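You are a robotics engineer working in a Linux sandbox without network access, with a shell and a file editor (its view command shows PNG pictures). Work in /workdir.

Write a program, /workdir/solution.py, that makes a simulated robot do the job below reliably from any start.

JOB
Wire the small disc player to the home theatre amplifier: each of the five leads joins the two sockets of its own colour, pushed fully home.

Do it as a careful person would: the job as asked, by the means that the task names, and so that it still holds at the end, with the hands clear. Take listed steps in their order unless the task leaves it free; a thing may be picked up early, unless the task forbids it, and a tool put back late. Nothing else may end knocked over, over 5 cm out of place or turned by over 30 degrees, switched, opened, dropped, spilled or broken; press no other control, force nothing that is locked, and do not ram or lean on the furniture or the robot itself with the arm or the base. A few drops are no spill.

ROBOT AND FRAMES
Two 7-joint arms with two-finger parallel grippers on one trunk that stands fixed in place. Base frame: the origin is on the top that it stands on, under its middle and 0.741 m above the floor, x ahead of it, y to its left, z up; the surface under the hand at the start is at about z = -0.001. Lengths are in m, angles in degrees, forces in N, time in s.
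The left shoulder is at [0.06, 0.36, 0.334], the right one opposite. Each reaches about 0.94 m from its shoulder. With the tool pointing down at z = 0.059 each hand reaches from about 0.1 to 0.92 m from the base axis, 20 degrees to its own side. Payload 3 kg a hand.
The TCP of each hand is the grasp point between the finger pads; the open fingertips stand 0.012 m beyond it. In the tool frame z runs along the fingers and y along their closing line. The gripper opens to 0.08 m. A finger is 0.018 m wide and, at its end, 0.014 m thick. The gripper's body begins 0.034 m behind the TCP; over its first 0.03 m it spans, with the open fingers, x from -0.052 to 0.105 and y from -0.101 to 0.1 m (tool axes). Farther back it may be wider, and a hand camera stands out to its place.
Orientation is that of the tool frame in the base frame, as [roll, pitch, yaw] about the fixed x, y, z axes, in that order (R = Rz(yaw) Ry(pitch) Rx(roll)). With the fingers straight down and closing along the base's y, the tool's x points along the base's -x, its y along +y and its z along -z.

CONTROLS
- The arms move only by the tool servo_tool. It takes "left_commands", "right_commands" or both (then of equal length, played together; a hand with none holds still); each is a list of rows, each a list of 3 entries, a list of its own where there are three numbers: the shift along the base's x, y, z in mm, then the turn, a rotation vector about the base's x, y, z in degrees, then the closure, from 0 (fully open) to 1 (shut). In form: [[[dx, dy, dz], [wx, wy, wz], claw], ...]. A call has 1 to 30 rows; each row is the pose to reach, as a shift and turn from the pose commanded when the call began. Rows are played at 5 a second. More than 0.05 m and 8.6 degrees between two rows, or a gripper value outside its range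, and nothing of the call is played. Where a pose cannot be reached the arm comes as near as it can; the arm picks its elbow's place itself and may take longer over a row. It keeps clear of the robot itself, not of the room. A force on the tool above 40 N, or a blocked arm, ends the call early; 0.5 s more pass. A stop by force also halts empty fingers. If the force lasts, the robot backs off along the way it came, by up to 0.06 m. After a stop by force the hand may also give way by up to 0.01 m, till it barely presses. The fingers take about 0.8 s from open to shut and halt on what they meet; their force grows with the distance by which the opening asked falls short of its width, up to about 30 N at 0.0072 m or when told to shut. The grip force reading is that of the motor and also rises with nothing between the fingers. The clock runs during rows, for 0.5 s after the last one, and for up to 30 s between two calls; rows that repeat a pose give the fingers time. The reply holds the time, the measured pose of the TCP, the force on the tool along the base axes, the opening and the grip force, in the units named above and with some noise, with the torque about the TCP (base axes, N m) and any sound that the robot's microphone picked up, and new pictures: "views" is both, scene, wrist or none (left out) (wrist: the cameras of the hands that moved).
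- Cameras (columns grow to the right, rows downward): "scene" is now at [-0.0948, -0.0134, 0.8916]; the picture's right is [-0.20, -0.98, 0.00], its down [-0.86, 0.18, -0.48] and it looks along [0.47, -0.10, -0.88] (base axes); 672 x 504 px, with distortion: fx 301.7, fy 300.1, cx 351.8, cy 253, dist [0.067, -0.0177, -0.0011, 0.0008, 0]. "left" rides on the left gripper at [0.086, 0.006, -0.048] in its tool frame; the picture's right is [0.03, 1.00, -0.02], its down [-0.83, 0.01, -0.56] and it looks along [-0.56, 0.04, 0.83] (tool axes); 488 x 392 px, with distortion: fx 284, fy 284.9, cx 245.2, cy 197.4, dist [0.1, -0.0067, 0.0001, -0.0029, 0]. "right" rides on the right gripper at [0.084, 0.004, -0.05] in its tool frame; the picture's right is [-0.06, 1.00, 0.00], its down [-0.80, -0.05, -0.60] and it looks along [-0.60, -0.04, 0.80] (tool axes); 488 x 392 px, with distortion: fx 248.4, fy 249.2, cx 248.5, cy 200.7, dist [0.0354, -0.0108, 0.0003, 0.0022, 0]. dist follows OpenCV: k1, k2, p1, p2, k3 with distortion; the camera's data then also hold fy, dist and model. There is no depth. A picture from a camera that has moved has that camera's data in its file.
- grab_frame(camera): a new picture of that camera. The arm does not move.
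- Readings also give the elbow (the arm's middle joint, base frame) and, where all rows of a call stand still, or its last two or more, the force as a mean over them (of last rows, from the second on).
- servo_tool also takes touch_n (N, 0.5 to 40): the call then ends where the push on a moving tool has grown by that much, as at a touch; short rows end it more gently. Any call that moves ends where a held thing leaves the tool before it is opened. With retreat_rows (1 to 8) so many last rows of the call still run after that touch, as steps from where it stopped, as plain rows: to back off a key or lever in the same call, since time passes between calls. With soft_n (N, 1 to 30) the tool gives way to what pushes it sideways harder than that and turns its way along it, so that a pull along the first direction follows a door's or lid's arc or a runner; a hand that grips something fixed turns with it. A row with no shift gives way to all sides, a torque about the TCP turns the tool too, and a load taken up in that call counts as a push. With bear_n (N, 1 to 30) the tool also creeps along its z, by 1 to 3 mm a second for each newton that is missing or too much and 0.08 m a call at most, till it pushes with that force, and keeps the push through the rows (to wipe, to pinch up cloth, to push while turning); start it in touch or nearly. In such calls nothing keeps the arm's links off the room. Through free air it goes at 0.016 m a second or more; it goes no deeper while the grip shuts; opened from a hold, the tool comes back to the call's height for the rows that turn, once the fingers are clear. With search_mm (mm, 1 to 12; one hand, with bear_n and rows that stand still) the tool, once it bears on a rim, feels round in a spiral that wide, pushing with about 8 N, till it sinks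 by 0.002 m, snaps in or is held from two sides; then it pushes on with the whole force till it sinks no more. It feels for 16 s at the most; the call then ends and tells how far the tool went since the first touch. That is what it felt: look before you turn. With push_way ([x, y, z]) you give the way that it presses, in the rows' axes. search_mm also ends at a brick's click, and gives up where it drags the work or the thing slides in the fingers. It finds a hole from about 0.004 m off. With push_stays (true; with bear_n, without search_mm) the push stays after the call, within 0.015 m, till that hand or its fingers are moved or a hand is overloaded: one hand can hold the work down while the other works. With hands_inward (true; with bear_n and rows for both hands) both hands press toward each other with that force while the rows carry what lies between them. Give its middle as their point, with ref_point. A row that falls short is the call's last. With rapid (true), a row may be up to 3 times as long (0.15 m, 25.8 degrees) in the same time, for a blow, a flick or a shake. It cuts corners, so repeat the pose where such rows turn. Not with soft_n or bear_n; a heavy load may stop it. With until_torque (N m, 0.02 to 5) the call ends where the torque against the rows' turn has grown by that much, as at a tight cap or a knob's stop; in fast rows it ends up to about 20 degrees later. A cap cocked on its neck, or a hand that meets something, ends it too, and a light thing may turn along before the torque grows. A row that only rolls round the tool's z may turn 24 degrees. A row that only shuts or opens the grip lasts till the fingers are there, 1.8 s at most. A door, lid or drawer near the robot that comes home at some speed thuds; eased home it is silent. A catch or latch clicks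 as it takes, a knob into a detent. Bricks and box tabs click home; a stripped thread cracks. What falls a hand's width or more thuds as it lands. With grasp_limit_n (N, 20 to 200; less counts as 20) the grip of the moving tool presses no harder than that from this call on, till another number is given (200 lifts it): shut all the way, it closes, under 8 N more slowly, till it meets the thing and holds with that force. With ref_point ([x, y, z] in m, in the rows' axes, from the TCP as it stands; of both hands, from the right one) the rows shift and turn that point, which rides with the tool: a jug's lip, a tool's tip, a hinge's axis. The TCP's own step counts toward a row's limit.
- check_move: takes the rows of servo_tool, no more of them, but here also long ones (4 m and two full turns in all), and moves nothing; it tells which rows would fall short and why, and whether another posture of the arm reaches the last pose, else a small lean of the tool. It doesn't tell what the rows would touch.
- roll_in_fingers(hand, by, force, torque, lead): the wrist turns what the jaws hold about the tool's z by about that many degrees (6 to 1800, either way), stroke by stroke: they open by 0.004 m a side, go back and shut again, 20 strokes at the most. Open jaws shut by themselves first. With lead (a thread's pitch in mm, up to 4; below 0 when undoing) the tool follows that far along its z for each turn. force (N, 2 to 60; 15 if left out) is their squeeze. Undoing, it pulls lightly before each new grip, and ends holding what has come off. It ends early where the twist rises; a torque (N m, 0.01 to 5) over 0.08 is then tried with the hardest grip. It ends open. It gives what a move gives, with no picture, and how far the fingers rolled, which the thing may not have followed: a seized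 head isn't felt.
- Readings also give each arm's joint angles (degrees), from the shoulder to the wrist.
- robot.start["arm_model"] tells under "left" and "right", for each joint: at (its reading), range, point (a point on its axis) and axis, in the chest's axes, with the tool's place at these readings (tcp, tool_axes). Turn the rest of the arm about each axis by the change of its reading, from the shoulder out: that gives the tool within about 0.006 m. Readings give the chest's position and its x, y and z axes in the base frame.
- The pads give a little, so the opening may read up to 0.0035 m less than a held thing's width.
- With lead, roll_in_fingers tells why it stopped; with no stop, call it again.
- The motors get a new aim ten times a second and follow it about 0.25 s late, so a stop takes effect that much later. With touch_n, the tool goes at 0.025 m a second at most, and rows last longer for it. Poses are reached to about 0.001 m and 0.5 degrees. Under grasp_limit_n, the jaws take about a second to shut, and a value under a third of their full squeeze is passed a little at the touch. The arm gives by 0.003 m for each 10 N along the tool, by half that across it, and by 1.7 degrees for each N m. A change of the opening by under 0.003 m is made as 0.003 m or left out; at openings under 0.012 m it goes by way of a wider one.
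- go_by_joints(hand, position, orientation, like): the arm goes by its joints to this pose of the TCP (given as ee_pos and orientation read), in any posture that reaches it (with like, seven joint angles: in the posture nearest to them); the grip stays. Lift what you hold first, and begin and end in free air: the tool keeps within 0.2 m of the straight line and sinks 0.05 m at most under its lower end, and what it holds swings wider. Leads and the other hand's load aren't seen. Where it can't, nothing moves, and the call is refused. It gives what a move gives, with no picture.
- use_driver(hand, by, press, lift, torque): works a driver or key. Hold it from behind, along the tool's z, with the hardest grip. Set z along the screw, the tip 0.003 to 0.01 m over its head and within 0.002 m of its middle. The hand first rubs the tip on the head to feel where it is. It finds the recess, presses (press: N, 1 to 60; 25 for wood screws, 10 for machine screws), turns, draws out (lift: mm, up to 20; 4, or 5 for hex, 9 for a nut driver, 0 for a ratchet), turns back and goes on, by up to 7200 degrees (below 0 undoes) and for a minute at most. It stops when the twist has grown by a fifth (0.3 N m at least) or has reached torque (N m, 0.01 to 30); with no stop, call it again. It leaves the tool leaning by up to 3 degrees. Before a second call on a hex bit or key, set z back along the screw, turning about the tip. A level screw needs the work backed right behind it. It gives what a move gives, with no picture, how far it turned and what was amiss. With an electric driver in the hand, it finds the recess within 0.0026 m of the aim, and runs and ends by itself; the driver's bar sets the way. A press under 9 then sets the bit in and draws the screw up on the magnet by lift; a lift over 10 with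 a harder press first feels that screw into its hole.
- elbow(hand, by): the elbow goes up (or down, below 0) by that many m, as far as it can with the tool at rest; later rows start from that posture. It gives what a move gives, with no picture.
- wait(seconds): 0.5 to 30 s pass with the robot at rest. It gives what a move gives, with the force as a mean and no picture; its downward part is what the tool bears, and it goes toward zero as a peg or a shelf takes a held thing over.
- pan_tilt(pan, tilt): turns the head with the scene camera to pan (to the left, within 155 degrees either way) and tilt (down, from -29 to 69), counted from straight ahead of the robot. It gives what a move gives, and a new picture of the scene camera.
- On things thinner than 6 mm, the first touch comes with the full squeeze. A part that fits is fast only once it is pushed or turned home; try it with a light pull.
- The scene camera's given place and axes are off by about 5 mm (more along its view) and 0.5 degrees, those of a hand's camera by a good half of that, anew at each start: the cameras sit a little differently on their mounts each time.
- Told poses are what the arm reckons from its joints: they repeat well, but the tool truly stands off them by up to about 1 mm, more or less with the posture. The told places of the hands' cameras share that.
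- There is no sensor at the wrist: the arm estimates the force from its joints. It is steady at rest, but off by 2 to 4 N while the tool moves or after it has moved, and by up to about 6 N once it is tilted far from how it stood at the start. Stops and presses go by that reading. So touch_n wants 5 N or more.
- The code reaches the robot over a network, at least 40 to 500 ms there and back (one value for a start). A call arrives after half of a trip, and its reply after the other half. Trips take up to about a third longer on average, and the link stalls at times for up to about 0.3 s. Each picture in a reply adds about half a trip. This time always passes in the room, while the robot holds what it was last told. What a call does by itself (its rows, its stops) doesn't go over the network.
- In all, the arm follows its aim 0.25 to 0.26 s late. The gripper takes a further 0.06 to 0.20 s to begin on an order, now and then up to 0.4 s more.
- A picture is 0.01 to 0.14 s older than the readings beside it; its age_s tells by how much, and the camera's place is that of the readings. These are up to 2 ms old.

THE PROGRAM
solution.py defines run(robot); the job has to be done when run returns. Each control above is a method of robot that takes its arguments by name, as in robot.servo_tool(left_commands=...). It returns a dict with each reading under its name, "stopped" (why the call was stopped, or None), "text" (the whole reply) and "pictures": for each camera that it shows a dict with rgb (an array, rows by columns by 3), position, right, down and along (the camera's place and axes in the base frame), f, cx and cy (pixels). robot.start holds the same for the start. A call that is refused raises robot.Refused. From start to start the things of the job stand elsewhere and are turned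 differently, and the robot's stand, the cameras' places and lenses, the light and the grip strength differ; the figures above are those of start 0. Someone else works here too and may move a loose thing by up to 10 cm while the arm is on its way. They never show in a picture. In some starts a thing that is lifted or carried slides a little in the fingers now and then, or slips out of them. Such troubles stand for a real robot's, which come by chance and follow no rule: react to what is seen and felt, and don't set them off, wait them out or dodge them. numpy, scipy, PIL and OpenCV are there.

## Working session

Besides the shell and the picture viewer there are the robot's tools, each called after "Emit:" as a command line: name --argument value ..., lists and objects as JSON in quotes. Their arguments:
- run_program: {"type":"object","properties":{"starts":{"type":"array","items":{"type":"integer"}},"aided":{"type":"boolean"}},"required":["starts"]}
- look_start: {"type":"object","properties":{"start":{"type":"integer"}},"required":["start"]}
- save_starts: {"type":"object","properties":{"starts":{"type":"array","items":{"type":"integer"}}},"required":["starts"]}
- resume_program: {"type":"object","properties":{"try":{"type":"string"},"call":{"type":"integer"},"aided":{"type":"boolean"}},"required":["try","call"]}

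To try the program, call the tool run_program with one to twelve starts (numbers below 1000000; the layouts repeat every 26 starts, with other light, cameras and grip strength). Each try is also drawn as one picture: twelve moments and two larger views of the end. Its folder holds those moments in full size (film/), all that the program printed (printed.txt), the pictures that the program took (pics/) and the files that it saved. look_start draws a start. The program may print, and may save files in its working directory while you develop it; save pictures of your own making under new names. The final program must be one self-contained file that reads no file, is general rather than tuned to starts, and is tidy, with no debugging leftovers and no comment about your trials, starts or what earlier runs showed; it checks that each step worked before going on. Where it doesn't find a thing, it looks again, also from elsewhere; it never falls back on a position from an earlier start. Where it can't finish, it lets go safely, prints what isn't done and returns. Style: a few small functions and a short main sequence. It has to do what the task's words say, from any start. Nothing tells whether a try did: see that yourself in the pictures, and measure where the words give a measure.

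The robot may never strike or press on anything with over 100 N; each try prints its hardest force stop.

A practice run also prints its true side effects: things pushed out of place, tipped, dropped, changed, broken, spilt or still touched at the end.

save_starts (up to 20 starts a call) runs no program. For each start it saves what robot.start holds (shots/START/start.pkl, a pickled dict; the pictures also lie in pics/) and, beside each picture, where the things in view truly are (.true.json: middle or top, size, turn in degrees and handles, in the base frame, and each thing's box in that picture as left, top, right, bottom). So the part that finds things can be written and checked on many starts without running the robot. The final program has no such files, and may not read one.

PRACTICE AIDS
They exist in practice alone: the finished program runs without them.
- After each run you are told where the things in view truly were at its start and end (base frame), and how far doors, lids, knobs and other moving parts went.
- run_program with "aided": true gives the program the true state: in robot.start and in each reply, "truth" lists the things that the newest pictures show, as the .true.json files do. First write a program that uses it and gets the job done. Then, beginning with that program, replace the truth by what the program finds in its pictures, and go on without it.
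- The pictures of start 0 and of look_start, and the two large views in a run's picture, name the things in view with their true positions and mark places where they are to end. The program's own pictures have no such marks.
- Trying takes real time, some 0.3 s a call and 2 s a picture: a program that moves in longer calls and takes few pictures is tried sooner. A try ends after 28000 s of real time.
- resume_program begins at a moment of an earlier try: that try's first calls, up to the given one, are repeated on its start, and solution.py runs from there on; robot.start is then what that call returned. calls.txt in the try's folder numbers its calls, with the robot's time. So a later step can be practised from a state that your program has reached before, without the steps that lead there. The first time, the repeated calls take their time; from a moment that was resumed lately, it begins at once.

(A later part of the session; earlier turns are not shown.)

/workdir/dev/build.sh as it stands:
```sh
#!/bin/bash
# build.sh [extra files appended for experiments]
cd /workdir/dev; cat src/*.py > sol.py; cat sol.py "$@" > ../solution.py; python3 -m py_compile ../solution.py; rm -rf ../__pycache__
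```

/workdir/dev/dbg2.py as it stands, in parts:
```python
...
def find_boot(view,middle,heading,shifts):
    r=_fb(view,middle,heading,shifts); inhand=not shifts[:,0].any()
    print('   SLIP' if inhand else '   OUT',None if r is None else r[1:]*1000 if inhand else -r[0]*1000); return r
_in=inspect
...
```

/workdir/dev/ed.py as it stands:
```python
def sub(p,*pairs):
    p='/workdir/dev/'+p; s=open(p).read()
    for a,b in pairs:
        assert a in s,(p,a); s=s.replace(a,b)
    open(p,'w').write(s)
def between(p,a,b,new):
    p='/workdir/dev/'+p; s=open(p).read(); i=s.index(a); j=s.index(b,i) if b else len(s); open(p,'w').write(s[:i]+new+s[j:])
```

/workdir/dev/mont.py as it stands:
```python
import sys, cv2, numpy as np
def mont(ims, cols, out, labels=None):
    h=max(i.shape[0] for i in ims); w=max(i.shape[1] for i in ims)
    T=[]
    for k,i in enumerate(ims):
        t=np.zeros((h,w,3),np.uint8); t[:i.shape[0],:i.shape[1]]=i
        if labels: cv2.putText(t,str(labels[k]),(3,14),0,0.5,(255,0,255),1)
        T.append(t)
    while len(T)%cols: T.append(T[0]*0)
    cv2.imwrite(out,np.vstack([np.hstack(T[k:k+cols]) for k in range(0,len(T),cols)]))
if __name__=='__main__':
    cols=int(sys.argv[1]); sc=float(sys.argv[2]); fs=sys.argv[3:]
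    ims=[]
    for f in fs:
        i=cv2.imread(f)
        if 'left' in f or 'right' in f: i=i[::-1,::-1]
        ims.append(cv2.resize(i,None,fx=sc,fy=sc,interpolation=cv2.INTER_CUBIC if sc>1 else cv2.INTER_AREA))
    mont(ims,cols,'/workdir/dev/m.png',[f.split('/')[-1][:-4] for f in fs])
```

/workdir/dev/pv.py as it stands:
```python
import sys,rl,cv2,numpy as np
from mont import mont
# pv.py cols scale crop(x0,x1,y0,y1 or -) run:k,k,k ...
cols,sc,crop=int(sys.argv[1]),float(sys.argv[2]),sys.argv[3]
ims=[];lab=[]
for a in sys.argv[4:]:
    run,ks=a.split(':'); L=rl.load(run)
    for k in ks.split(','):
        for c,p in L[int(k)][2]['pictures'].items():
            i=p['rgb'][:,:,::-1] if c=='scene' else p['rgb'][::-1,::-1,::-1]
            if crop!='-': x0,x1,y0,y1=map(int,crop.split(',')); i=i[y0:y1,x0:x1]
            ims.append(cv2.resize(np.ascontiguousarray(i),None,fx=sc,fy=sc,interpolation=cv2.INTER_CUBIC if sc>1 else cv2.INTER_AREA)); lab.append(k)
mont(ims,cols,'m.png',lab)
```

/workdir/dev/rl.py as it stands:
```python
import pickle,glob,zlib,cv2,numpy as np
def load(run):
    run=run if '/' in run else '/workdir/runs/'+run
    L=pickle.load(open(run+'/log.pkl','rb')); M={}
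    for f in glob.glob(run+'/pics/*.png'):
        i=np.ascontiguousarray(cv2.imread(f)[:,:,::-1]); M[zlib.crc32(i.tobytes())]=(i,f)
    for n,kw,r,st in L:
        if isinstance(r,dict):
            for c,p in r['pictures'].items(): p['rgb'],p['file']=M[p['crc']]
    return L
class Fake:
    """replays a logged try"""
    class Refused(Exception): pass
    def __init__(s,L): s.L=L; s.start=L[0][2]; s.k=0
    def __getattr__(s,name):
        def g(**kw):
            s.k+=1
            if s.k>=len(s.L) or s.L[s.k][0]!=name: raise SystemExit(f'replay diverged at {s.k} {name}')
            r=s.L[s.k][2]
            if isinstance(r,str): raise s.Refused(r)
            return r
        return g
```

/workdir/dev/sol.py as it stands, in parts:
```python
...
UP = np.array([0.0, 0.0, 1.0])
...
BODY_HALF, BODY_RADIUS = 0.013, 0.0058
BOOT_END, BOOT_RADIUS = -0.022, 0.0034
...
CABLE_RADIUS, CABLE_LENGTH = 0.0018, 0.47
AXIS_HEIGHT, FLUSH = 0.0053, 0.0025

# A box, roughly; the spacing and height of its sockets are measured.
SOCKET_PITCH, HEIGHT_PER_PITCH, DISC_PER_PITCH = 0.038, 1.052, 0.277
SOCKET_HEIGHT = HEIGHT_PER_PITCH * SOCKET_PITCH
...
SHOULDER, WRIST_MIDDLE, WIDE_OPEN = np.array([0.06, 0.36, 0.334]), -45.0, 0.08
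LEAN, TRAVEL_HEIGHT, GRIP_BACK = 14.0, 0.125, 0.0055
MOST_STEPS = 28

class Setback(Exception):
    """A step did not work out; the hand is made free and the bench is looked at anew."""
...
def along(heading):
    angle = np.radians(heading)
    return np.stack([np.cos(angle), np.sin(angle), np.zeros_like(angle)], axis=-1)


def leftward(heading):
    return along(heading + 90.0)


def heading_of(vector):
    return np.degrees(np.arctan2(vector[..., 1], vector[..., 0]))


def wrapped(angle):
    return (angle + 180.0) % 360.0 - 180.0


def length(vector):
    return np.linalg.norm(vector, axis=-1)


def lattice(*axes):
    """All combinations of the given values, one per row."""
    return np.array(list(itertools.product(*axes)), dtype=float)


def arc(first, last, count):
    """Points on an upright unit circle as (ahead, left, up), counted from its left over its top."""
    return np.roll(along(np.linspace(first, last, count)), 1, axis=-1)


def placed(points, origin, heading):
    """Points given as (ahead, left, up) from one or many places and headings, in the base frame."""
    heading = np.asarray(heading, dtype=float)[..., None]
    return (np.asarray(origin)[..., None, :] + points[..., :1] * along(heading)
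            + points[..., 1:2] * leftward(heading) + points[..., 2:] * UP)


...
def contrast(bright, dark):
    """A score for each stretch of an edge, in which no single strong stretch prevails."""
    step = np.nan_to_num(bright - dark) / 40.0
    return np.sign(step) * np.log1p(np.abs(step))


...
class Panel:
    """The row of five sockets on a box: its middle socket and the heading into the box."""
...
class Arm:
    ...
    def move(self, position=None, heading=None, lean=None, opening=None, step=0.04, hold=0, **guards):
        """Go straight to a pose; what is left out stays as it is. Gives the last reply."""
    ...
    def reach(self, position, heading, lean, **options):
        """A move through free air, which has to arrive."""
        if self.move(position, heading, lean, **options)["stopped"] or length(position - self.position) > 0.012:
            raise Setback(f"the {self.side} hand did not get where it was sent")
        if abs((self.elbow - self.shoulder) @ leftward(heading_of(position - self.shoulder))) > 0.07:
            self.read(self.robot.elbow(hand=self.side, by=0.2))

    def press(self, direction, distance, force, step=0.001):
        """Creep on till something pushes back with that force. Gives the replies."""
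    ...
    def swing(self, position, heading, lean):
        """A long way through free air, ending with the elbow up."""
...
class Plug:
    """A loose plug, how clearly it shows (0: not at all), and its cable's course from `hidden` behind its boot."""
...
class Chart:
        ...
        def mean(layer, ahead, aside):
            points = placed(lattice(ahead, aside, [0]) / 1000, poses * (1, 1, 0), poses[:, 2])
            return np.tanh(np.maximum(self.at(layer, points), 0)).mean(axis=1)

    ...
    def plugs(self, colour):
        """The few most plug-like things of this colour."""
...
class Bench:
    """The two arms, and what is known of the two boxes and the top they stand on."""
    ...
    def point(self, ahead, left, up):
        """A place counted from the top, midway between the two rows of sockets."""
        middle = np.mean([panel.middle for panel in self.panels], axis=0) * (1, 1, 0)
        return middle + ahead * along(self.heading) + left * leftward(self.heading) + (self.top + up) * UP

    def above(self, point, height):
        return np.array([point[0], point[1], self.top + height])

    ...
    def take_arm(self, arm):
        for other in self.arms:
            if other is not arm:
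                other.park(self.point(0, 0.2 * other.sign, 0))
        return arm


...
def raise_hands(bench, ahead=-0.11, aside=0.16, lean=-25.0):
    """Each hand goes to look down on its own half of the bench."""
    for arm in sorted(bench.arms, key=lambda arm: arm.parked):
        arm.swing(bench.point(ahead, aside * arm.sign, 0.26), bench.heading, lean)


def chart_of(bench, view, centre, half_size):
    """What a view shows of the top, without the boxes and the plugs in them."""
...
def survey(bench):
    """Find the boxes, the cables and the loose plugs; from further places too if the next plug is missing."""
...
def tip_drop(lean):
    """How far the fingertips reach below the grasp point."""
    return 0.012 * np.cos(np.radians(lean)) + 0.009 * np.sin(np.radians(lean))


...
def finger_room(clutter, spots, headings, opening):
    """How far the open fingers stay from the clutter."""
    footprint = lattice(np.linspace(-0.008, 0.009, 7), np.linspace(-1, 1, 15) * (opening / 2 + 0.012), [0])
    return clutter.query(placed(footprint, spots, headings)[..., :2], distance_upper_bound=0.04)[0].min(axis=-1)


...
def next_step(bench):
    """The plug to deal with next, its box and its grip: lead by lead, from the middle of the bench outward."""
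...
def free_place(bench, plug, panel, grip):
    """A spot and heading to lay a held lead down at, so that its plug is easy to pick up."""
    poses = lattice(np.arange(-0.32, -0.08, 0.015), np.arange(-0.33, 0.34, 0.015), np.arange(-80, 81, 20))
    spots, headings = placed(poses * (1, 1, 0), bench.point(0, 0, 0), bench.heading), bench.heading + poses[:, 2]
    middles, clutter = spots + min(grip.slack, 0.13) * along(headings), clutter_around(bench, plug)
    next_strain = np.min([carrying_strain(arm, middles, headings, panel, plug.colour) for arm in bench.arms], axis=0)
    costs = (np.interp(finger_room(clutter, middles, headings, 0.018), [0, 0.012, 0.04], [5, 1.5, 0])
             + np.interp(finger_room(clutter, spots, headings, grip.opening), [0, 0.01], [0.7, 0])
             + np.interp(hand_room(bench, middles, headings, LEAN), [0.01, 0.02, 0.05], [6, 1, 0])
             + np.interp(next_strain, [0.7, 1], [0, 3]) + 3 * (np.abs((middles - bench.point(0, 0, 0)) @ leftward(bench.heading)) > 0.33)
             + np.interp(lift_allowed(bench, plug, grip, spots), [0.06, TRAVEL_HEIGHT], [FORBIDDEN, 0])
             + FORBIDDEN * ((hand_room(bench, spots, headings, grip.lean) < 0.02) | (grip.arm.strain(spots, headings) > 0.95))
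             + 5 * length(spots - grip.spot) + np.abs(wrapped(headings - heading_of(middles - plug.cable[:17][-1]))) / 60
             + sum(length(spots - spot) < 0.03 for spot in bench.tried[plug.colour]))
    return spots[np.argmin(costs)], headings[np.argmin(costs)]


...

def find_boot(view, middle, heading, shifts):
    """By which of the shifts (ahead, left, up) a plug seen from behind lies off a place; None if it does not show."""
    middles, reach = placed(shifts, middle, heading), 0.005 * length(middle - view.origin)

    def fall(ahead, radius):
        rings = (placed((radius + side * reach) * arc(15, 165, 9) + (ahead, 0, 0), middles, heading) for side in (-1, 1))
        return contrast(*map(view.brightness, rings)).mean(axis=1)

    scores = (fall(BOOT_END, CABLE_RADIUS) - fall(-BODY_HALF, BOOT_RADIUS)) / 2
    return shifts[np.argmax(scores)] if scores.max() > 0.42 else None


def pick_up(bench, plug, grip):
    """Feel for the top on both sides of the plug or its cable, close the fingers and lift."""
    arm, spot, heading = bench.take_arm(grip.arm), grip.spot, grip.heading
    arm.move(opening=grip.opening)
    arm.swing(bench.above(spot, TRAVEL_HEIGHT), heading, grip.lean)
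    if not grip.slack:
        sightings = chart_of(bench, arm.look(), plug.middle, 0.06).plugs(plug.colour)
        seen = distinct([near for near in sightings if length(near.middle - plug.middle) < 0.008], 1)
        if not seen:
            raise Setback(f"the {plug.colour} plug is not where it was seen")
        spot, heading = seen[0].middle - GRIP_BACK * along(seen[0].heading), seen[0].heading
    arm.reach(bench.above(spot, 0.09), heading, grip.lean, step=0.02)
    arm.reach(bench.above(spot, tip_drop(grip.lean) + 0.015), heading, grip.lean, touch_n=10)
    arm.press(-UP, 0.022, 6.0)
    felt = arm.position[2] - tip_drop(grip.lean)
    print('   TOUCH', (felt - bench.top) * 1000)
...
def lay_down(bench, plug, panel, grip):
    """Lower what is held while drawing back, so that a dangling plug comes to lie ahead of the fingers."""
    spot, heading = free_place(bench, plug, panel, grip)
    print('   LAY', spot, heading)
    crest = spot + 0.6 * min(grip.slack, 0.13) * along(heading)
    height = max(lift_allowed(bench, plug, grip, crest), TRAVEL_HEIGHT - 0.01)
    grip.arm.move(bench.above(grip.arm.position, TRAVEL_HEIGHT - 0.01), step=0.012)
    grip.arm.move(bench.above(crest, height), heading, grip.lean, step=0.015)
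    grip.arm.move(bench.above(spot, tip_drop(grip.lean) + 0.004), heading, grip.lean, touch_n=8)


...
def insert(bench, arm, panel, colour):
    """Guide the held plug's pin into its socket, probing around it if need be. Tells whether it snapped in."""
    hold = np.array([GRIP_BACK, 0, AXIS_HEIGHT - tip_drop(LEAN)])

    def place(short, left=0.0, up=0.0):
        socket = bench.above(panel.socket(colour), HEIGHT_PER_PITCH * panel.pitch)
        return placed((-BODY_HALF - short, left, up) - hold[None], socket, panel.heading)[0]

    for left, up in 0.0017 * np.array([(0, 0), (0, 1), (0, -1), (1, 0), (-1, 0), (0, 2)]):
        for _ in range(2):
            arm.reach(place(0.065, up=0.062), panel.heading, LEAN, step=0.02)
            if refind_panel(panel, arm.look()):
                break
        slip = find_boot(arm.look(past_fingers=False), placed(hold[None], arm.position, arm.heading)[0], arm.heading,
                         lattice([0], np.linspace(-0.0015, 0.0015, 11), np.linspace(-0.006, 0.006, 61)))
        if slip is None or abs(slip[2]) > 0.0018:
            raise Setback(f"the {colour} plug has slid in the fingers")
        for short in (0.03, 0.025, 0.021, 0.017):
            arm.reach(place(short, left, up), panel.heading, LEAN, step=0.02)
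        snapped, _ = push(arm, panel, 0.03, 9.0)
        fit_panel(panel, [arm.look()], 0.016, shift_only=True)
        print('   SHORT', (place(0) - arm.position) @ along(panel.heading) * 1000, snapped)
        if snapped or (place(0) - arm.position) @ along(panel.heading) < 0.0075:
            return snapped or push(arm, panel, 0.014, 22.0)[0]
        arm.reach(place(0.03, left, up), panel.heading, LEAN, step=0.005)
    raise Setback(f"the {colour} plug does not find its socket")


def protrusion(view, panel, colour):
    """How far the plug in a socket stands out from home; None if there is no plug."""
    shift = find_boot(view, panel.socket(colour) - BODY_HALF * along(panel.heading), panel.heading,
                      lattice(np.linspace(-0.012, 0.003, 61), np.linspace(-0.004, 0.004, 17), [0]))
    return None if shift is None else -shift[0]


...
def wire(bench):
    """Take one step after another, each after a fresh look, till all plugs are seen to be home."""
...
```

View /workdir/dev/m.png

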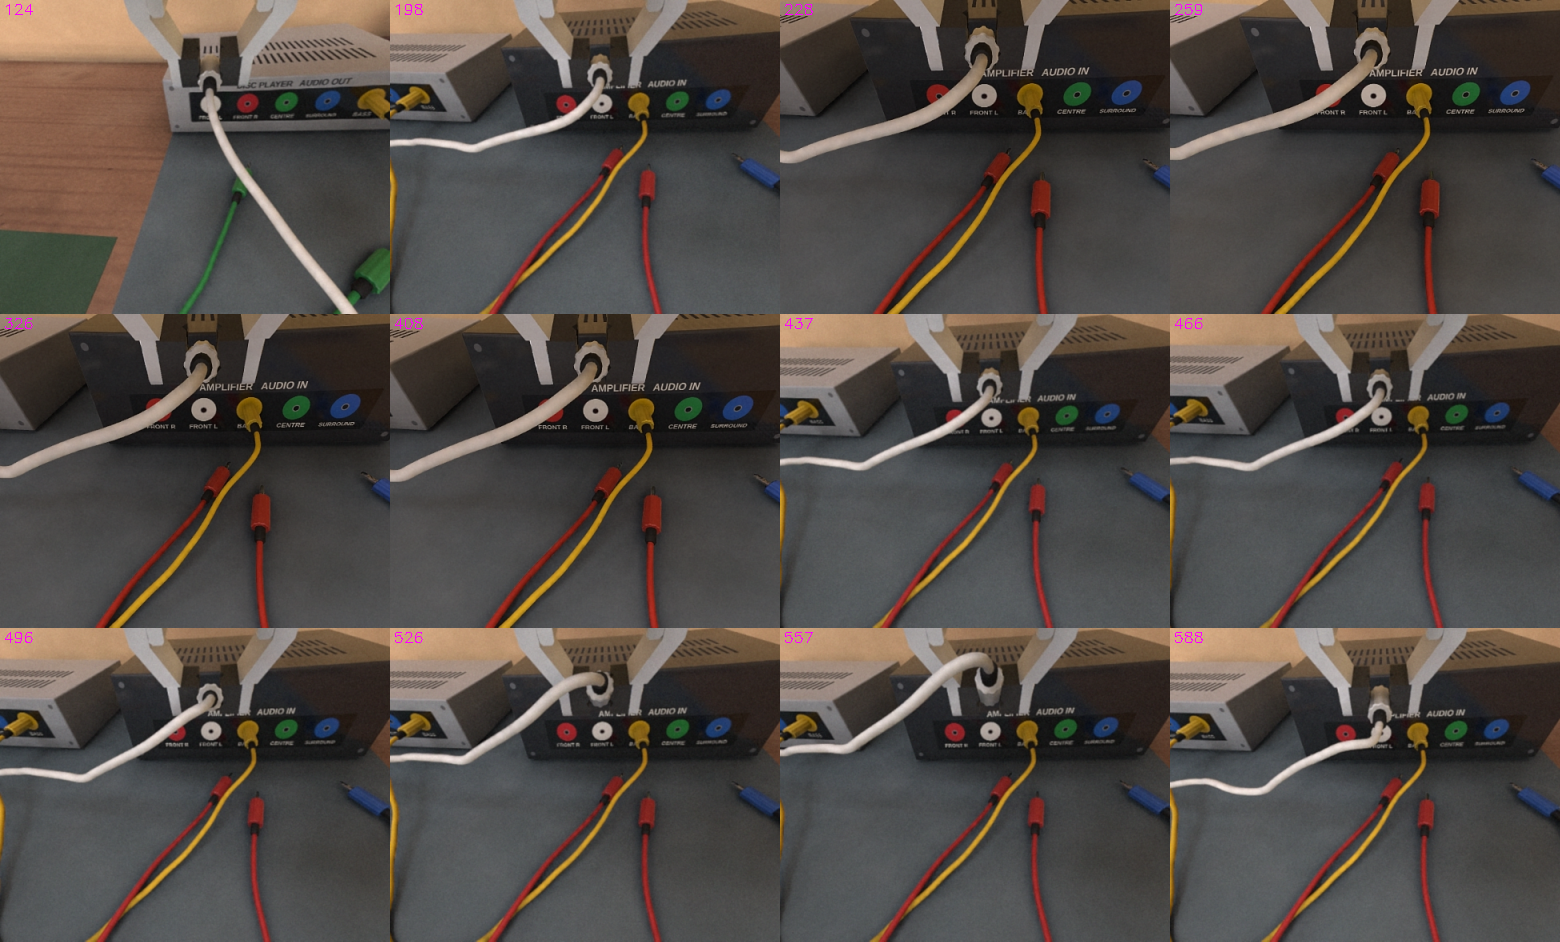

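```bash
cd /workdir/dev && python3 pl.py 1.45 019_start5@2,3,4,5,6,7,14,16,17,18,19,20
```

```text
(no output)
```

View /workdir/dev/m.png

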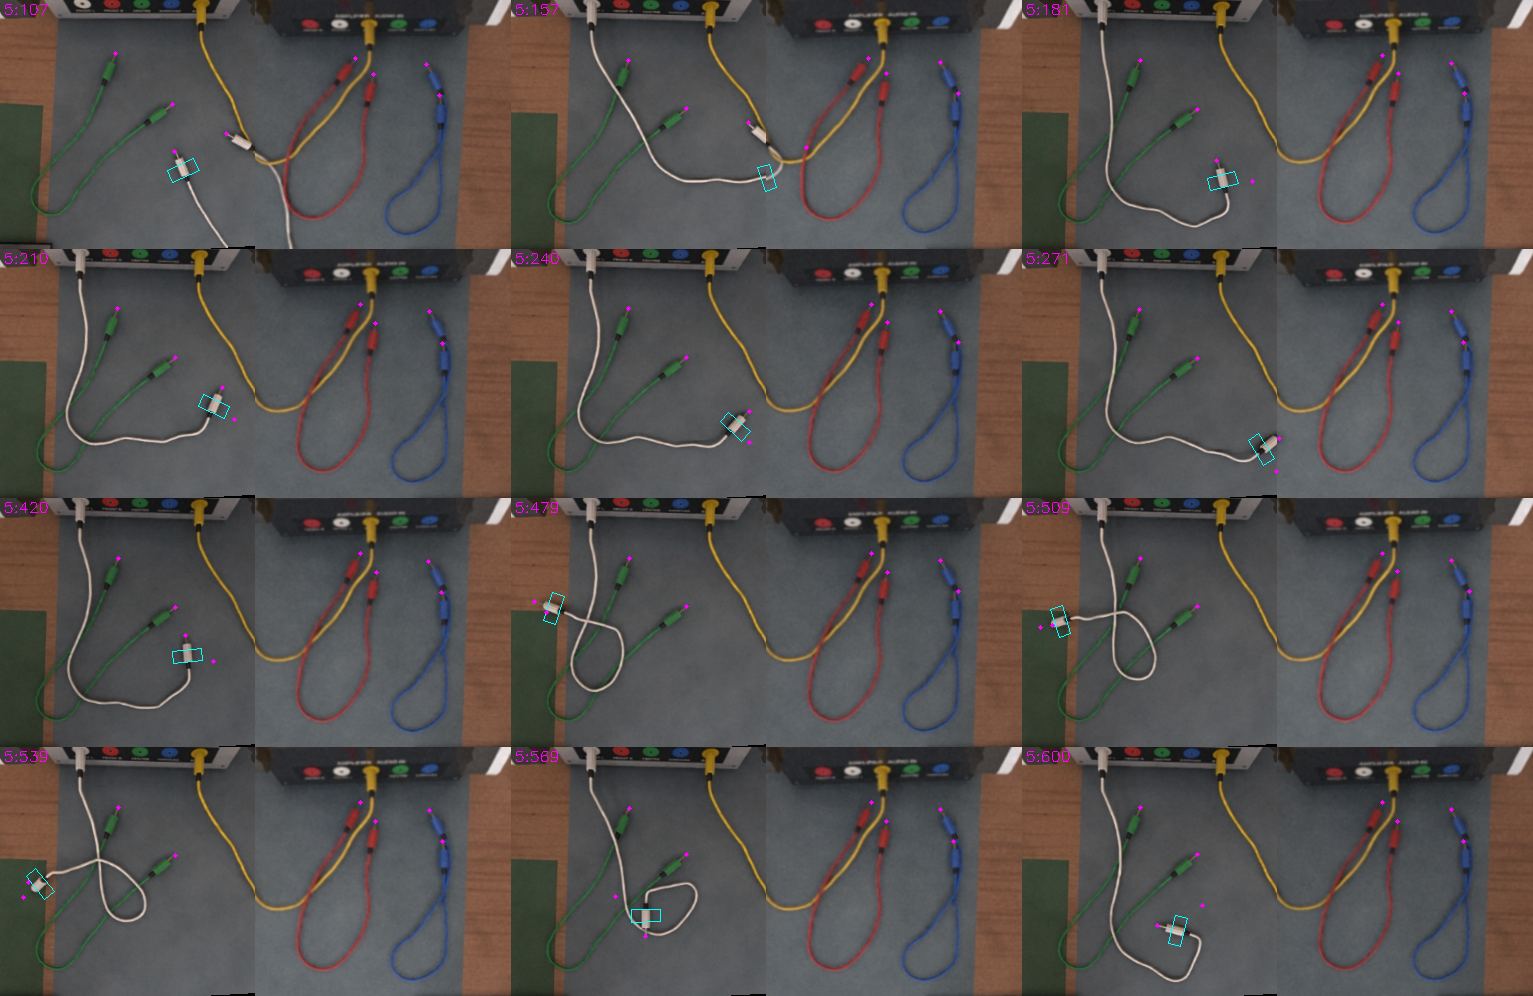

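```bash
cd /workdir/dev && python3 - <<'E'
import rl
L=rl.load('019_start5')
print([k for k,(n,kw,r,st) in enumerate(L) if n=='grab_frame' and 'pick_up' in st])
E
K=$(python3 -c "
import rl
L=rl.load('019_start5')
print(','.join([str(k) for k,(n,kw,r,st) in enumerate(L) if n=='grab_frame' and 'pick_up' in st and 160<k<560][i] for i in (0,1,2,4,5,6,7,9,10,13,14,15)))"); python3 pv.py 4 0.8 - 019_start5:$K; sed -n '178,182p' ../runs/019_start5/calls.txt | cut -c1-150
```

```text
[27, 65, 113, 168, 187, 216, 246, 277, 296, 315, 344, 358, 377, 396, 426, 455, 485, 515, 545, 575, 606, 644, 687, 706, 744, 781, 823, 842]
178 275.6 s go_by_joints
179 276.9 s servo_tool
180 279.2 s go_by_joints
181 280.0 s servo_tool
182 280.1 s grab_frame
```

View /workdir/dev/m.png

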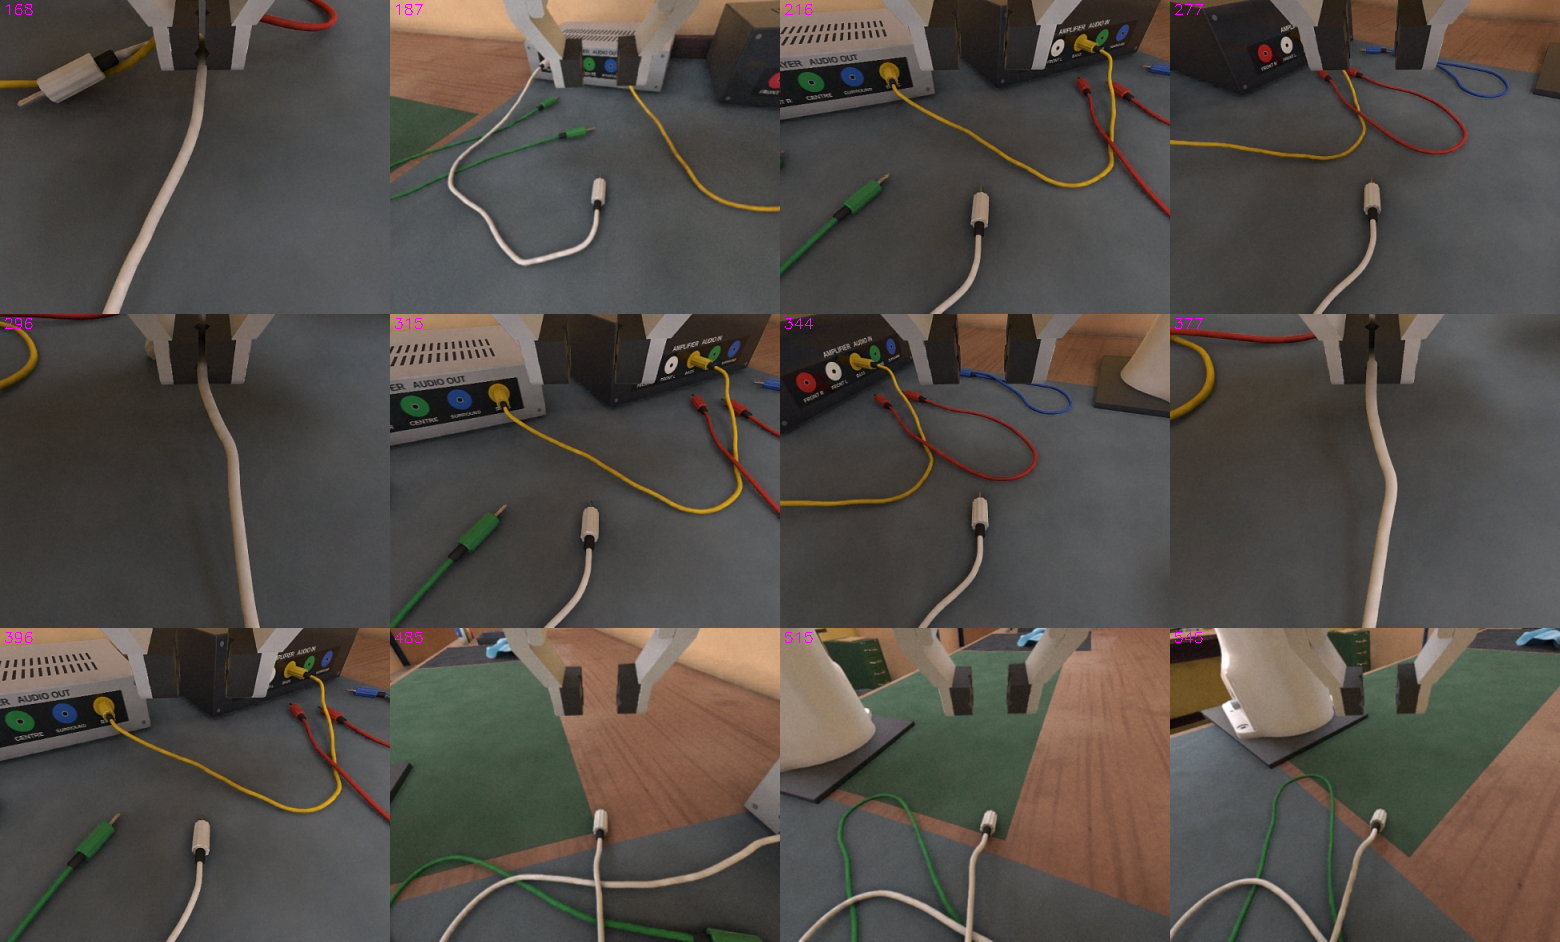

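```bash
cd /workdir/dev && cat > st.py <<'E'
# state helper: bench as it was at log index k
import rl,numpy as np
from sol import *
np.set_printoptions(precision=4,suppress=True,linewidth=200)
_C={}
def at(run,k):
    if run not in _C:
        L=rl.load(run); rob=rl.Fake(L); _C[run]=(L,rob,Bench(rob))
    L,rob,b=_C[run]
    N=[x[3] for x in L[:k] if x[0]=='note'][-1]
    b.panels=[Panel(**p) for p in N['panels']]; b.top=N['top']; b.plugs=[Plug(**p) for p in N['plugs']]; b.cables=N['cables']
    a=b.arms[L[k][1]['camera']=='right']
    def look(**kw): rob.k=k-2; return a.look(**kw)
    look()
    return b,a,look,N
E
python3 - <<'E'
from st import *
for k in (277,344,315):
    b,a,look,N=at('019_start5',k)
    p=[p for p in b.plugs if p.colour=='white'][0]
    c=chart_of(b,look(),p.middle,0.06); print(p.middle,p.heading,c.seen.mean(),[(q.middle,round(q.heading),round(q.quality,2)) for q in c.plugs('white')])
E
```

```text
[ 0.2343 -0.0076 -0.0019] -58.5 0.9721527777777778 [(array([ 0.24  , -0.0181, -0.0019]), -56, 1.28)]
[ 0.2203 -0.0412 -0.0018] -68.25 0.9785416666666666 [(array([ 0.2253, -0.0505, -0.0018]), -68, 1.35)]
[ 0.3173  0.0359 -0.0019] -27.0 0.9729861111111111 [(array([ 0.3191,  0.0359, -0.0019]), -31, 1.33), (array([ 0.2763,  0.0679, -0.0019]), 132, 0.48)]
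```

```bash
cd /workdir/dev && head -5 ../runs/019_start5/calls.txt; grep -E '^#(17[3-9]|18[0-3]) ' ../runs/019_start5/log.txt | cut -c1-90; sed -n '170,178p' ../runs/019_start5/calls.txt; ls
```

```text
1 1.9 s go_by_joints
2 3.9 s go_by_joints
3 6.7 s go_by_joints
4 9.0 s go_by_joints
5 9.8 s servo_tool
#173 let_go servo l t261.4 p[0.2216, 0.063, 0.0085] o[-179.8, 0.0, 180.0] F[1.2, -1.3, 2.6
#174 let_go servo l t263.2 p[0.2101, 0.0637, 0.1187] o[-179.8, 0.1, 180.0] F[-0.3, 0.6, -1
#175 let_go servo l t264.6 p[0.2102, 0.0637, 0.1185] o[-179.8, 0.0, 180.0] F[-0.4, 0.5, -1
#176 survey/raise_hands/swing go_by l t266.6 p[0.3731, 0.1324, 0.2527] o[-179.8, -25.1, 17
#177 survey/raise_hands/swing go_by r t269.4 p[0.3707, -0.1876, 0.2521] o[180.0, -25.1, 17
#178 survey/look servo l t270.1 p[0.372, 0.1326, 0.2528] o[-179.9, -25.1, 179.8] F[1.8, -2
#179 grab_frame left
#180 survey/look servo r t271.3 p[0.3709, -0.1874, 0.2522] o[180.0, -25.1, 179.8] F[-0.2, 
#181 grab_frame right
#183 pick_up/take_arm/park/swing go_by l t275.6 p[0.5438, 0.1436, 0.5843] o[179.8, 75.2, 1
170 263.2 s servo_tool
171 264.6 s servo_tool
172 266.6 s go_by_joints
173 269.4 s go_by_joints
174 270.1 s servo_tool
175 270.2 s grab_frame
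176 271.3 s servo_tool
177 271.4 s grab_frame
178 275.6 s go_by_joints
base.py
build.sh
cam.py
dbg.py
dbg2.py
ed.py
ih.py
lay.py
lg.sh
m.png
m0.png
m1.png
m2.png
mont.py
pl.py
pv.py
rl.py
sm.sh
sol.py
src
st.py
sv.py
t1.py
t10.py
t11.py
t12.py
t13.py
t2.py
t3.py
t4.py
t5.py
t6.py
t7.py
t8.py
t9.py
x1.py
x2.py
x3.py
x4.py
```

```bash
cd /workdir/dev && cat > mkres.py <<'E'
# mkres.py run k(log index of the last call before a survey or pick): writes res.py with resumed(robot) -> bench
import sys,rl,numpy as np
from sol import *
run,k=sys.argv[1],int(sys.argv[2])
L=rl.load(run); b=Bench(rl.Fake(L)); N=[x[3] for x in L[k:] if x[0]=='note'][0]
print('call',k-sum(x[0]=='note' for x in L[:k]),'t',L[k][2].get('t'))
np.set_printoptions(precision=8,legacy='1.25')
open('res.py','w').write(f'''
from numpy import array
def resumed(robot):
    for side in ("left","right"):
        robot.start.setdefault("pictures",{{}})[side]=robot.grab_frame(camera=side)["pictures"][side]
    b=Bench(robot)
    for a,o in zip(b.arms,{[a.camera_offset for a in b.arms]!r}): a.camera_offset=o
    b.panels=[Panel(**p) for p in {[{**p,'home':set(p['filled'])} for p in N['panels']]!r}]; b.top={N['top']!r}
    return b
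''')
E
python3 mkres.py 019_start5 505; grep -E '^#(50[3-9]) ' ../runs/019_start5/log.txt | cut -c1-70
cat > x5.py <<'E'
def side(b,plug):
    a=b.take_arm(b.arms[0]); a.swing(b.above(plug.middle-0.03*along(0.0),0.11),0.0,20.0); a.look()
def run(robot):
    b=resumed(robot)
    for k in range(3):
        survey(b); plug,panel,grip=next_step(b); print(plug.colour,plug.middle,plug.heading,grip.slack)
        side(b,plug); raise_hands(b)
        a=b.take_arm(grip.arm); a.move(opening=0.0)
        spot=plug.middle-(0.012 if k!=1 else 0.04)*along(plug.heading)
        a.swing(b.above(spot,0.125),plug.heading,0.0)
        a.reach(b.above(spot,0.05),plug.heading,0.0)
        a.press(-UP,0.04,8.0); print('pressed',a.position[2]-0.012-b.top)
        a.move(b.above(spot,0.125)); a.move(opening=WIDE_OPEN)
    survey(b); plug,panel,grip=next_step(b); side(b,plug)
E
./build.sh res.py x5.py dbg.py
```

```text
call 488 t 808.9
#503 let_go servo r t803.8 p[0.3189, 0.2797, 0.1173] o[-179.8, 14.0, -
#504 survey/raise_hands/swing go_by r t806.2 p[0.3707, -0.1885, 0.2531
#505 survey/raise_hands/swing go_by l t808.9 p[0.3727, 0.1318, 0.2525]
#506 survey/look servo l t809.7 p[0.3728, 0.1316, 0.2526] o[-180.0, -2
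#507 grab_frame left
#508 survey/look servo r t810.8 p[0.3709, -0.1881, 0.2531] o[-179.9, -
#509 grab_frame right
```

Emit:
resume_program --try "019_start5" --call 488

```text
start 5: the program ran to its end; ended at 945 s after 72 calls; force stops 0; side effects: none; picture: runs/020_start5/film.png
truly, at the start (base frame, m): green signal lead middle [0.281, 0.223, -0.005]; green signal plug middle [0.412, 0.181, -0.002], turned 69.0 degrees; green signal plug middle [0.349, 0.109, -0.002], turned 36.0 degrees; white signal lead middle [0.152, -0.001, -0.003]; white signal plug middle [0.275, 0.074, -0.002], turned 116.0 degrees; white signal plug middle [0.261, 0.03, -0.002], turned 124.0 degrees; yellow signal lead middle [0.228, -0.052, -0.004]; yellow signal plug middle [0.375, -0.035, -0.002], turned 59.0 degrees; yellow signal plug middle [0.313, -0.164, -0.002], turned 65.0 degrees; red signal lead middle [0.293, -0.173, -0.004]; red signal plug middle [0.436, -0.171, -0.002], turned 67.0 degrees; red signal plug middle [0.391, -0.202, -0.002], turned 101.0 degrees; blue signal lead middle [0.269, -0.284, -0.004]; blue signal plug middle [0.412, -0.293, -0.002], turned 117.0 degrees; blue signal plug middle [0.364, -0.302, -0.002], turned 91.0 degrees; small disc player middle [0.572, 0.135, 0.026], turned -91.0 degrees
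truly, at the end (base frame, m): green signal lead middle [0.281, 0.224, -0.005]; green signal plug middle [0.412, 0.181, -0.002], turned 66.0 degrees; green signal plug middle [0.35, 0.108, -0.002], turned 38.0 degrees; white signal lead middle [0.343, 0.2, 0.006]; white signal plug middle [0.485, 0.216, 0.033], turned 88.0 degrees; white signal plug middle [0.347, 0.293, 0.0], turned -177.0 degrees; yellow signal lead middle [0.361, -0.065, 0.01]; yellow signal plug middle [0.48, 0.062, 0.033], turned 88.0 degrees; yellow signal plug middle [0.461, -0.196, 0.033], turned 92.0 degrees; red signal lead middle [0.289, -0.143, -0.004]; red signal plug middle [0.422, -0.17, -0.002], turned 64.0 degrees; red signal plug middle [0.393, -0.199, -0.002], turned 79.0 degrees; blue signal lead middle [0.269, -0.284, -0.004]; blue signal plug middle [0.412, -0.293, -0.002], turned 117.0 degrees; blue signal plug middle [0.364, -0.302, -0.002], turned 91.0 degrees; small disc player middle [0.585, 0.135, 0.026], turned -92.0 degrees
white [ 0.3428  0.2907 -0.002 ] 105.75 0.041999999999999996
pressed 0.011420845775708968
white [ 0.3427  0.2912 -0.002 ] 105.0 0.041999999999999996
pressed 0.003820845775708968
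white [ 0.3457  0.2929 -0.002 ] 96.0 0.041999999999999996
pressed 0.011020845775708967
```

```bash
cd /workdir/dev && K=$(python3 -c "
import rl
L=rl.load('020_start5')
print(','.join([str(k) for k,(n,kw,r,st) in enumerate(L) if n=='grab_frame' and 'side' in st]))"); python3 pv.py 4 1.3 170,470,130,330 020_start5:$K
```

```text
(no output)
```

View /workdir/dev/m.png

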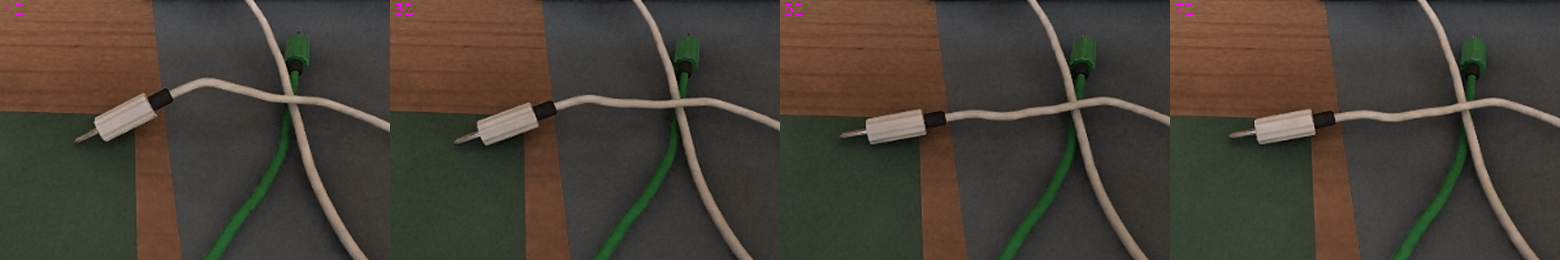

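```bash
cd /workdir/dev && python3 - <<'E'
from ed import *
between('src/g_handle.py','def find_boot','def pick_up','''def find_boot(view, middle, heading, poses):
    """Which pose (ahead, left, up, dip) off a place a plug seen from behind has; None if it does not show."""
    middles, reach = placed(poses[:, :3], middle, heading), 0.005 * length(middle - view.origin)
    axes = placed(along(-poses[:, 3])[:, [0, 2, 1]], np.zeros(3), heading)

    def fall(ahead, radius):
        rings = (placed((radius + out) * arc(15, 165, 9), middles + ahead * axes, heading) for out in (-reach, reach))
        return contrast(*map(view.brightness, rings)).mean(axis=1)

    scores = (fall(BOOT_END, CABLE_RADIUS) - fall(-BODY_HALF, BOOT_RADIUS)) / 2
    find_boot.score = scores.max()
    return poses[np.argmax(scores)] if scores.max() > 0.42 else None


def seat_in_fingers(arm, colour):
    """The lean that makes the held plug level, and where its middle then lies from the grasp point."""
    usual = np.array([GRIP_BACK, 0, AXIS_HEIGHT - tip_drop(LEAN)])
    poses = lattice([0], np.linspace(-0.0015, 0.0015, 11), [0], np.arange(-14, 60, 0.5))
    poses[:, :3] += np.outer(np.sin(np.radians(poses[:, 3])), DIP_SHIFT)
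    pose = find_boot(arm.look(past_fingers=False), placed(usual[None], arm.position, arm.heading)[0], arm.heading, poses)
    if pose is None or not -5 < pose[3] < 16:
        raise Setback(f"the {colour} plug sits askew in the fingers")
    pose = pose * (1, 0, 1, 1) * (pose[3] > 0)
    return LEAN + pose[3], Rotation.from_euler("y", -pose[3], degrees=True).apply(usual + pose[:3])


''')
sub('src/a_head.py',("AXIS_HEIGHT, FLUSH = 0.0053, 0.0025\n","AXIS_HEIGHT, FLUSH = 0.0053, 0.0025\n# A plug whose cable holds its tail up sits off its usual place in the fingers, by this times the sine of its dip.\nDIP_SHIFT = np.array([-0.011, 0.0, BODY_HALF])\n"),("MOST_STEPS = 28","MOST_STEPS = 45"))
sub('src/g_handle.py',
("""    hold = np.array([GRIP_BACK, 0, AXIS_HEIGHT - tip_drop(LEAN)])

    def place(short, left=0.0, up=0.0):
        socket = bench.above(panel.socket(colour), HEIGHT_PER_PITCH * panel.pitch)
        return placed((-BODY_HALF - short, left, up) - hold[None], socket, panel.heading)[0]
""","""    def place(short, left=0.0, up=0.0):
        socket = bench.above(panel.socket(colour), HEIGHT_PER_PITCH * panel.pitch)
        return placed((-BODY_HALF - short, left, up) - hold[None], socket, panel.heading)[0]
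"""),
("arm.reach(place(0.065, up=0.062), panel.heading, LEAN, step=0.02)","arm.reach(bench.above(panel.socket(colour) - 0.0835 * along(panel.heading), 0.11), panel.heading, LEAN, step=0.02)"),
("""        slip = find_boot(arm.look(past_fingers=False), placed(hold[None], arm.position, arm.heading)[0], arm.heading,
                         lattice([0], np.linspace(-0.0015, 0.0015, 11), np.linspace(-0.006, 0.006, 61)))
        if slip is None or abs(slip[2]) > 0.0018:
            raise Setback(f"the {colour} plug has slid in the fingers")
""","        lean, hold = seat_in_fingers(arm, colour)\n"),
("arm.reach(place(short, left, up), panel.heading, LEAN, step=0.02)","arm.reach(place(short, left, up), panel.heading, lean, step=0.02)"),
("arm.reach(place(0.03, left, up), panel.heading, LEAN, step=0.005)","arm.reach(place(0.03, left, up), panel.heading, lean, step=0.005)"),
("np.linspace(-0.004, 0.004, 17), [0]))","np.linspace(-0.004, 0.004, 17), [0], [0]))"),
("""    grip.arm.move(bench.above(spot, tip_drop(grip.lean) + 0.004), heading, grip.lean, touch_n=8)
""","""    grip.arm.move(bench.above(spot, tip_drop(grip.lean) + 0.012), heading, grip.lean, touch_n=8)
    grip.arm.press(-UP, 0.012, 6.0)
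    if not grip.slack:
        flatten(bench, grip.arm, spot - 0.035 * along(heading), heading)


def flatten(bench, arm, spot, heading):
    \"\"\"Let go of a plug that was laid down, and press the cable behind it flat with the shut fingers.\"\"\"
    arm.move(opening=0.018)
    arm.move(bench.above(arm.position, 0.06), step=0.02)
    arm.move(bench.above(spot, 0.07), heading, 0.0, opening=0.001, hold=4)
    arm.press(-UP, 0.056, 6.0, step=0.002)
"""))
sub('src/f_plan.py',("> 0.33)","> 0.27)"),("+ 5 * length(spots - grip.spot) + np.abs(wrapped(headings - heading_of(middles - plug.cable[:17][-1]))) / 60","+ 5 * length((spots - grip.arm.position)[:, :2]) + np.abs(wrapped(headings - natural)) / 60"),
("    costs = (np.interp(finger_room(clutter, middles","    natural = heading_of(middles - plug.cable[:17][-1]) if grip.slack else bench.heading\n    costs = (np.interp(finger_room(clutter, middles"))
sub('src/g_handle.py',("length(near.middle - plug.middle) < 0.008]","length(near.middle - plug.middle) < 0.016\n                         and abs((near.middle - plug.middle) @ leftward(plug.heading)) < 0.008]"))
sub('dbg2.py',("inhand=not shifts[:,0].any()","inhand=shifts[:,3].any()"),("None if r is None else r[1:]*1000 if inhand else -r[0]*1000","None if r is None else r[3] if inhand else -r[0]*1000,'q%d'%(find_boot.score*100)"),("'   SLIP'","'   DIP'"))
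E
./build.sh; cat > t14.py <<'E'
from st import *
import sol,sys
fb=sol.find_boot
def f(*a):
    r=fb(*a); print(k,None if r is None else r[3],'q%.2f'%f.score,end=' | '); return r
sol.find_boot=f
run=sys.argv[1]; L=rl.load(run)
ks=[k for k,(n,kw,r,st) in enumerate(L) if n=='grab_frame' and 'insert' in st and L[k-2][0]=='grab_frame']
for k in ks:
    b,a,look,N=at(run,k); b.robot.k=k-2
    try: seat_in_fingers(a,'x')
    except Setback: pass
E
python3 t14.py 019_start5
```

```text
38 -1.5 q1.20 | 76 -2.5 q1.28 | 124 -1.5 q1.28 | 198 8.0 q1.39 | 228 8.0 q1.21 | 259 9.5 q1.24 | 326 10.5 q1.22 | 408 10.5 q1.25 | 437 12.5 q1.29 | 466 11.0 q1.25 | 496 15.5 q1.28 | 526 -7.0 q0.62 | 557 -7.0 q0.55 | 588 -6.5 q1.32 | 618 0.0 q1.23 | 656 -2.0 q0.68 | 718 -1.0 q0.69 | 755 -2.5 q0.79 | 792 -1.0 q0.67 | 853 1.5 q0.97 | 
```

```bash
cd /workdir/dev && grep -E '^#(38[4-9]|39[0-1]|47[3-9]) ' ../runs/019_start5/log.txt | cut -c1-60; python3 mkres.py 019_start5 386; cat > x6.py <<'E'
def run(robot):
    global MOST_STEPS
    MOST_STEPS=2
    b=resumed(robot); wire(b)
E
python3 - <<'E'
from ed import *
between('dbg2.py','_run0=run','_dw=deal_with','')
E
./build.sh res.py x6.py dbg2.py dbg.py
```

```text
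#384 let_go servo l t599.1 p[0.2754, 0.0874, 0.118] o[179.8,
#385 survey/raise_hands/swing go_by l t601.1 p[0.372, 0.1326
#386 survey/raise_hands/swing go_by r t603.8 p[0.3715, -0.18
#387 survey/look servo l t604.6 p[0.3719, 0.1324, 0.2524] o[
#388 grab_frame left
#389 survey/look servo r t605.7 p[0.3714, -0.1881, 0.2532] o
#390 grab_frame right
#473 let_go servo r t749.7 p[0.3457, 0.2819, 0.1182] o[179.8
#474 survey/raise_hands/swing go_by r t751.9 p[0.3719, -0.18
#475 survey/raise_hands/swing go_by l t754.7 p[0.3715, 0.131
#476 survey/look servo l t755.5 p[0.3715, 0.1315, 0.2533] o[
#477 grab_frame left
#478 survey/look servo r t756.6 p[0.3716, -0.1885, 0.2533] o
#479 grab_frame right
call 373 t 603.8
```

Emit:
resume_program --try "019_start5" --call 373

```text
start 5: the program ran to its end; ended at 708 s after 78 calls; force stops 0; side effects: none; picture: runs/021_start5/film.png
truly, at the start (base frame, m): green signal lead middle [0.281, 0.223, -0.005]; green signal plug middle [0.412, 0.181, -0.002], turned 69.0 degrees; green signal plug middle [0.349, 0.109, -0.002], turned 36.0 degrees; white signal lead middle [0.152, -0.001, -0.003]; white signal plug middle [0.275, 0.074, -0.002], turned 116.0 degrees; white signal plug middle [0.261, 0.03, -0.002], turned 124.0 degrees; yellow signal lead middle [0.228, -0.052, -0.004]; yellow signal plug middle [0.375, -0.035, -0.002], turned 59.0 degrees; yellow signal plug middle [0.313, -0.164, -0.002], turned 65.0 degrees; red signal lead middle [0.293, -0.173, -0.004]; red signal plug middle [0.436, -0.171, -0.002], turned 67.0 degrees; red signal plug middle [0.391, -0.202, -0.002], turned 101.0 degrees; blue signal lead middle [0.269, -0.284, -0.004]; blue signal plug middle [0.412, -0.293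, -0.002], turned 117.0 degrees; blue signal plug middle [0.364, -0.302, -0.002], turned 91.0 degrees; small disc player middle [0.572, 0.135, 0.026], turned -91.0 degrees
truly, at the end (base frame, m): green signal lead middle [0.334, 0.16, 0.003]; green signal plug middle [0.434, 0.187, -0.002], turned 71.0 degrees; green signal plug middle [0.483, 0.139, 0.033], turned 88.0 degrees; white signal lead middle [0.405, 0.028, 0.017]; white signal plug middle [0.486, 0.215, 0.033], turned 89.0 degrees; white signal plug middle [0.46, -0.158, 0.033], turned 92.0 degrees; yellow signal lead middle [0.362, -0.066, 0.008]; yellow signal plug middle [0.48, 0.062, 0.033], turned 88.0 degrees; yellow signal plug middle [0.461, -0.196, 0.033], turned 92.0 degrees; red signal lead middle [0.289, -0.143, -0.004]; red signal plug middle [0.422, -0.17, -0.002], turned 64.0 degrees; red signal plug middle [0.393, -0.199, -0.002], turned 79.0 degrees; blue signal lead middle [0.269, -0.284, -0.004]; blue signal plug middle [0.412, -0.293, -0.002], turned 117.0 degrees; blue signal plug middle [0.364, -0.302, -0.002], turned 91.0 degrees; small disc player middle [0.585, 0.135, 0.026], turned -92.0 degrees
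```

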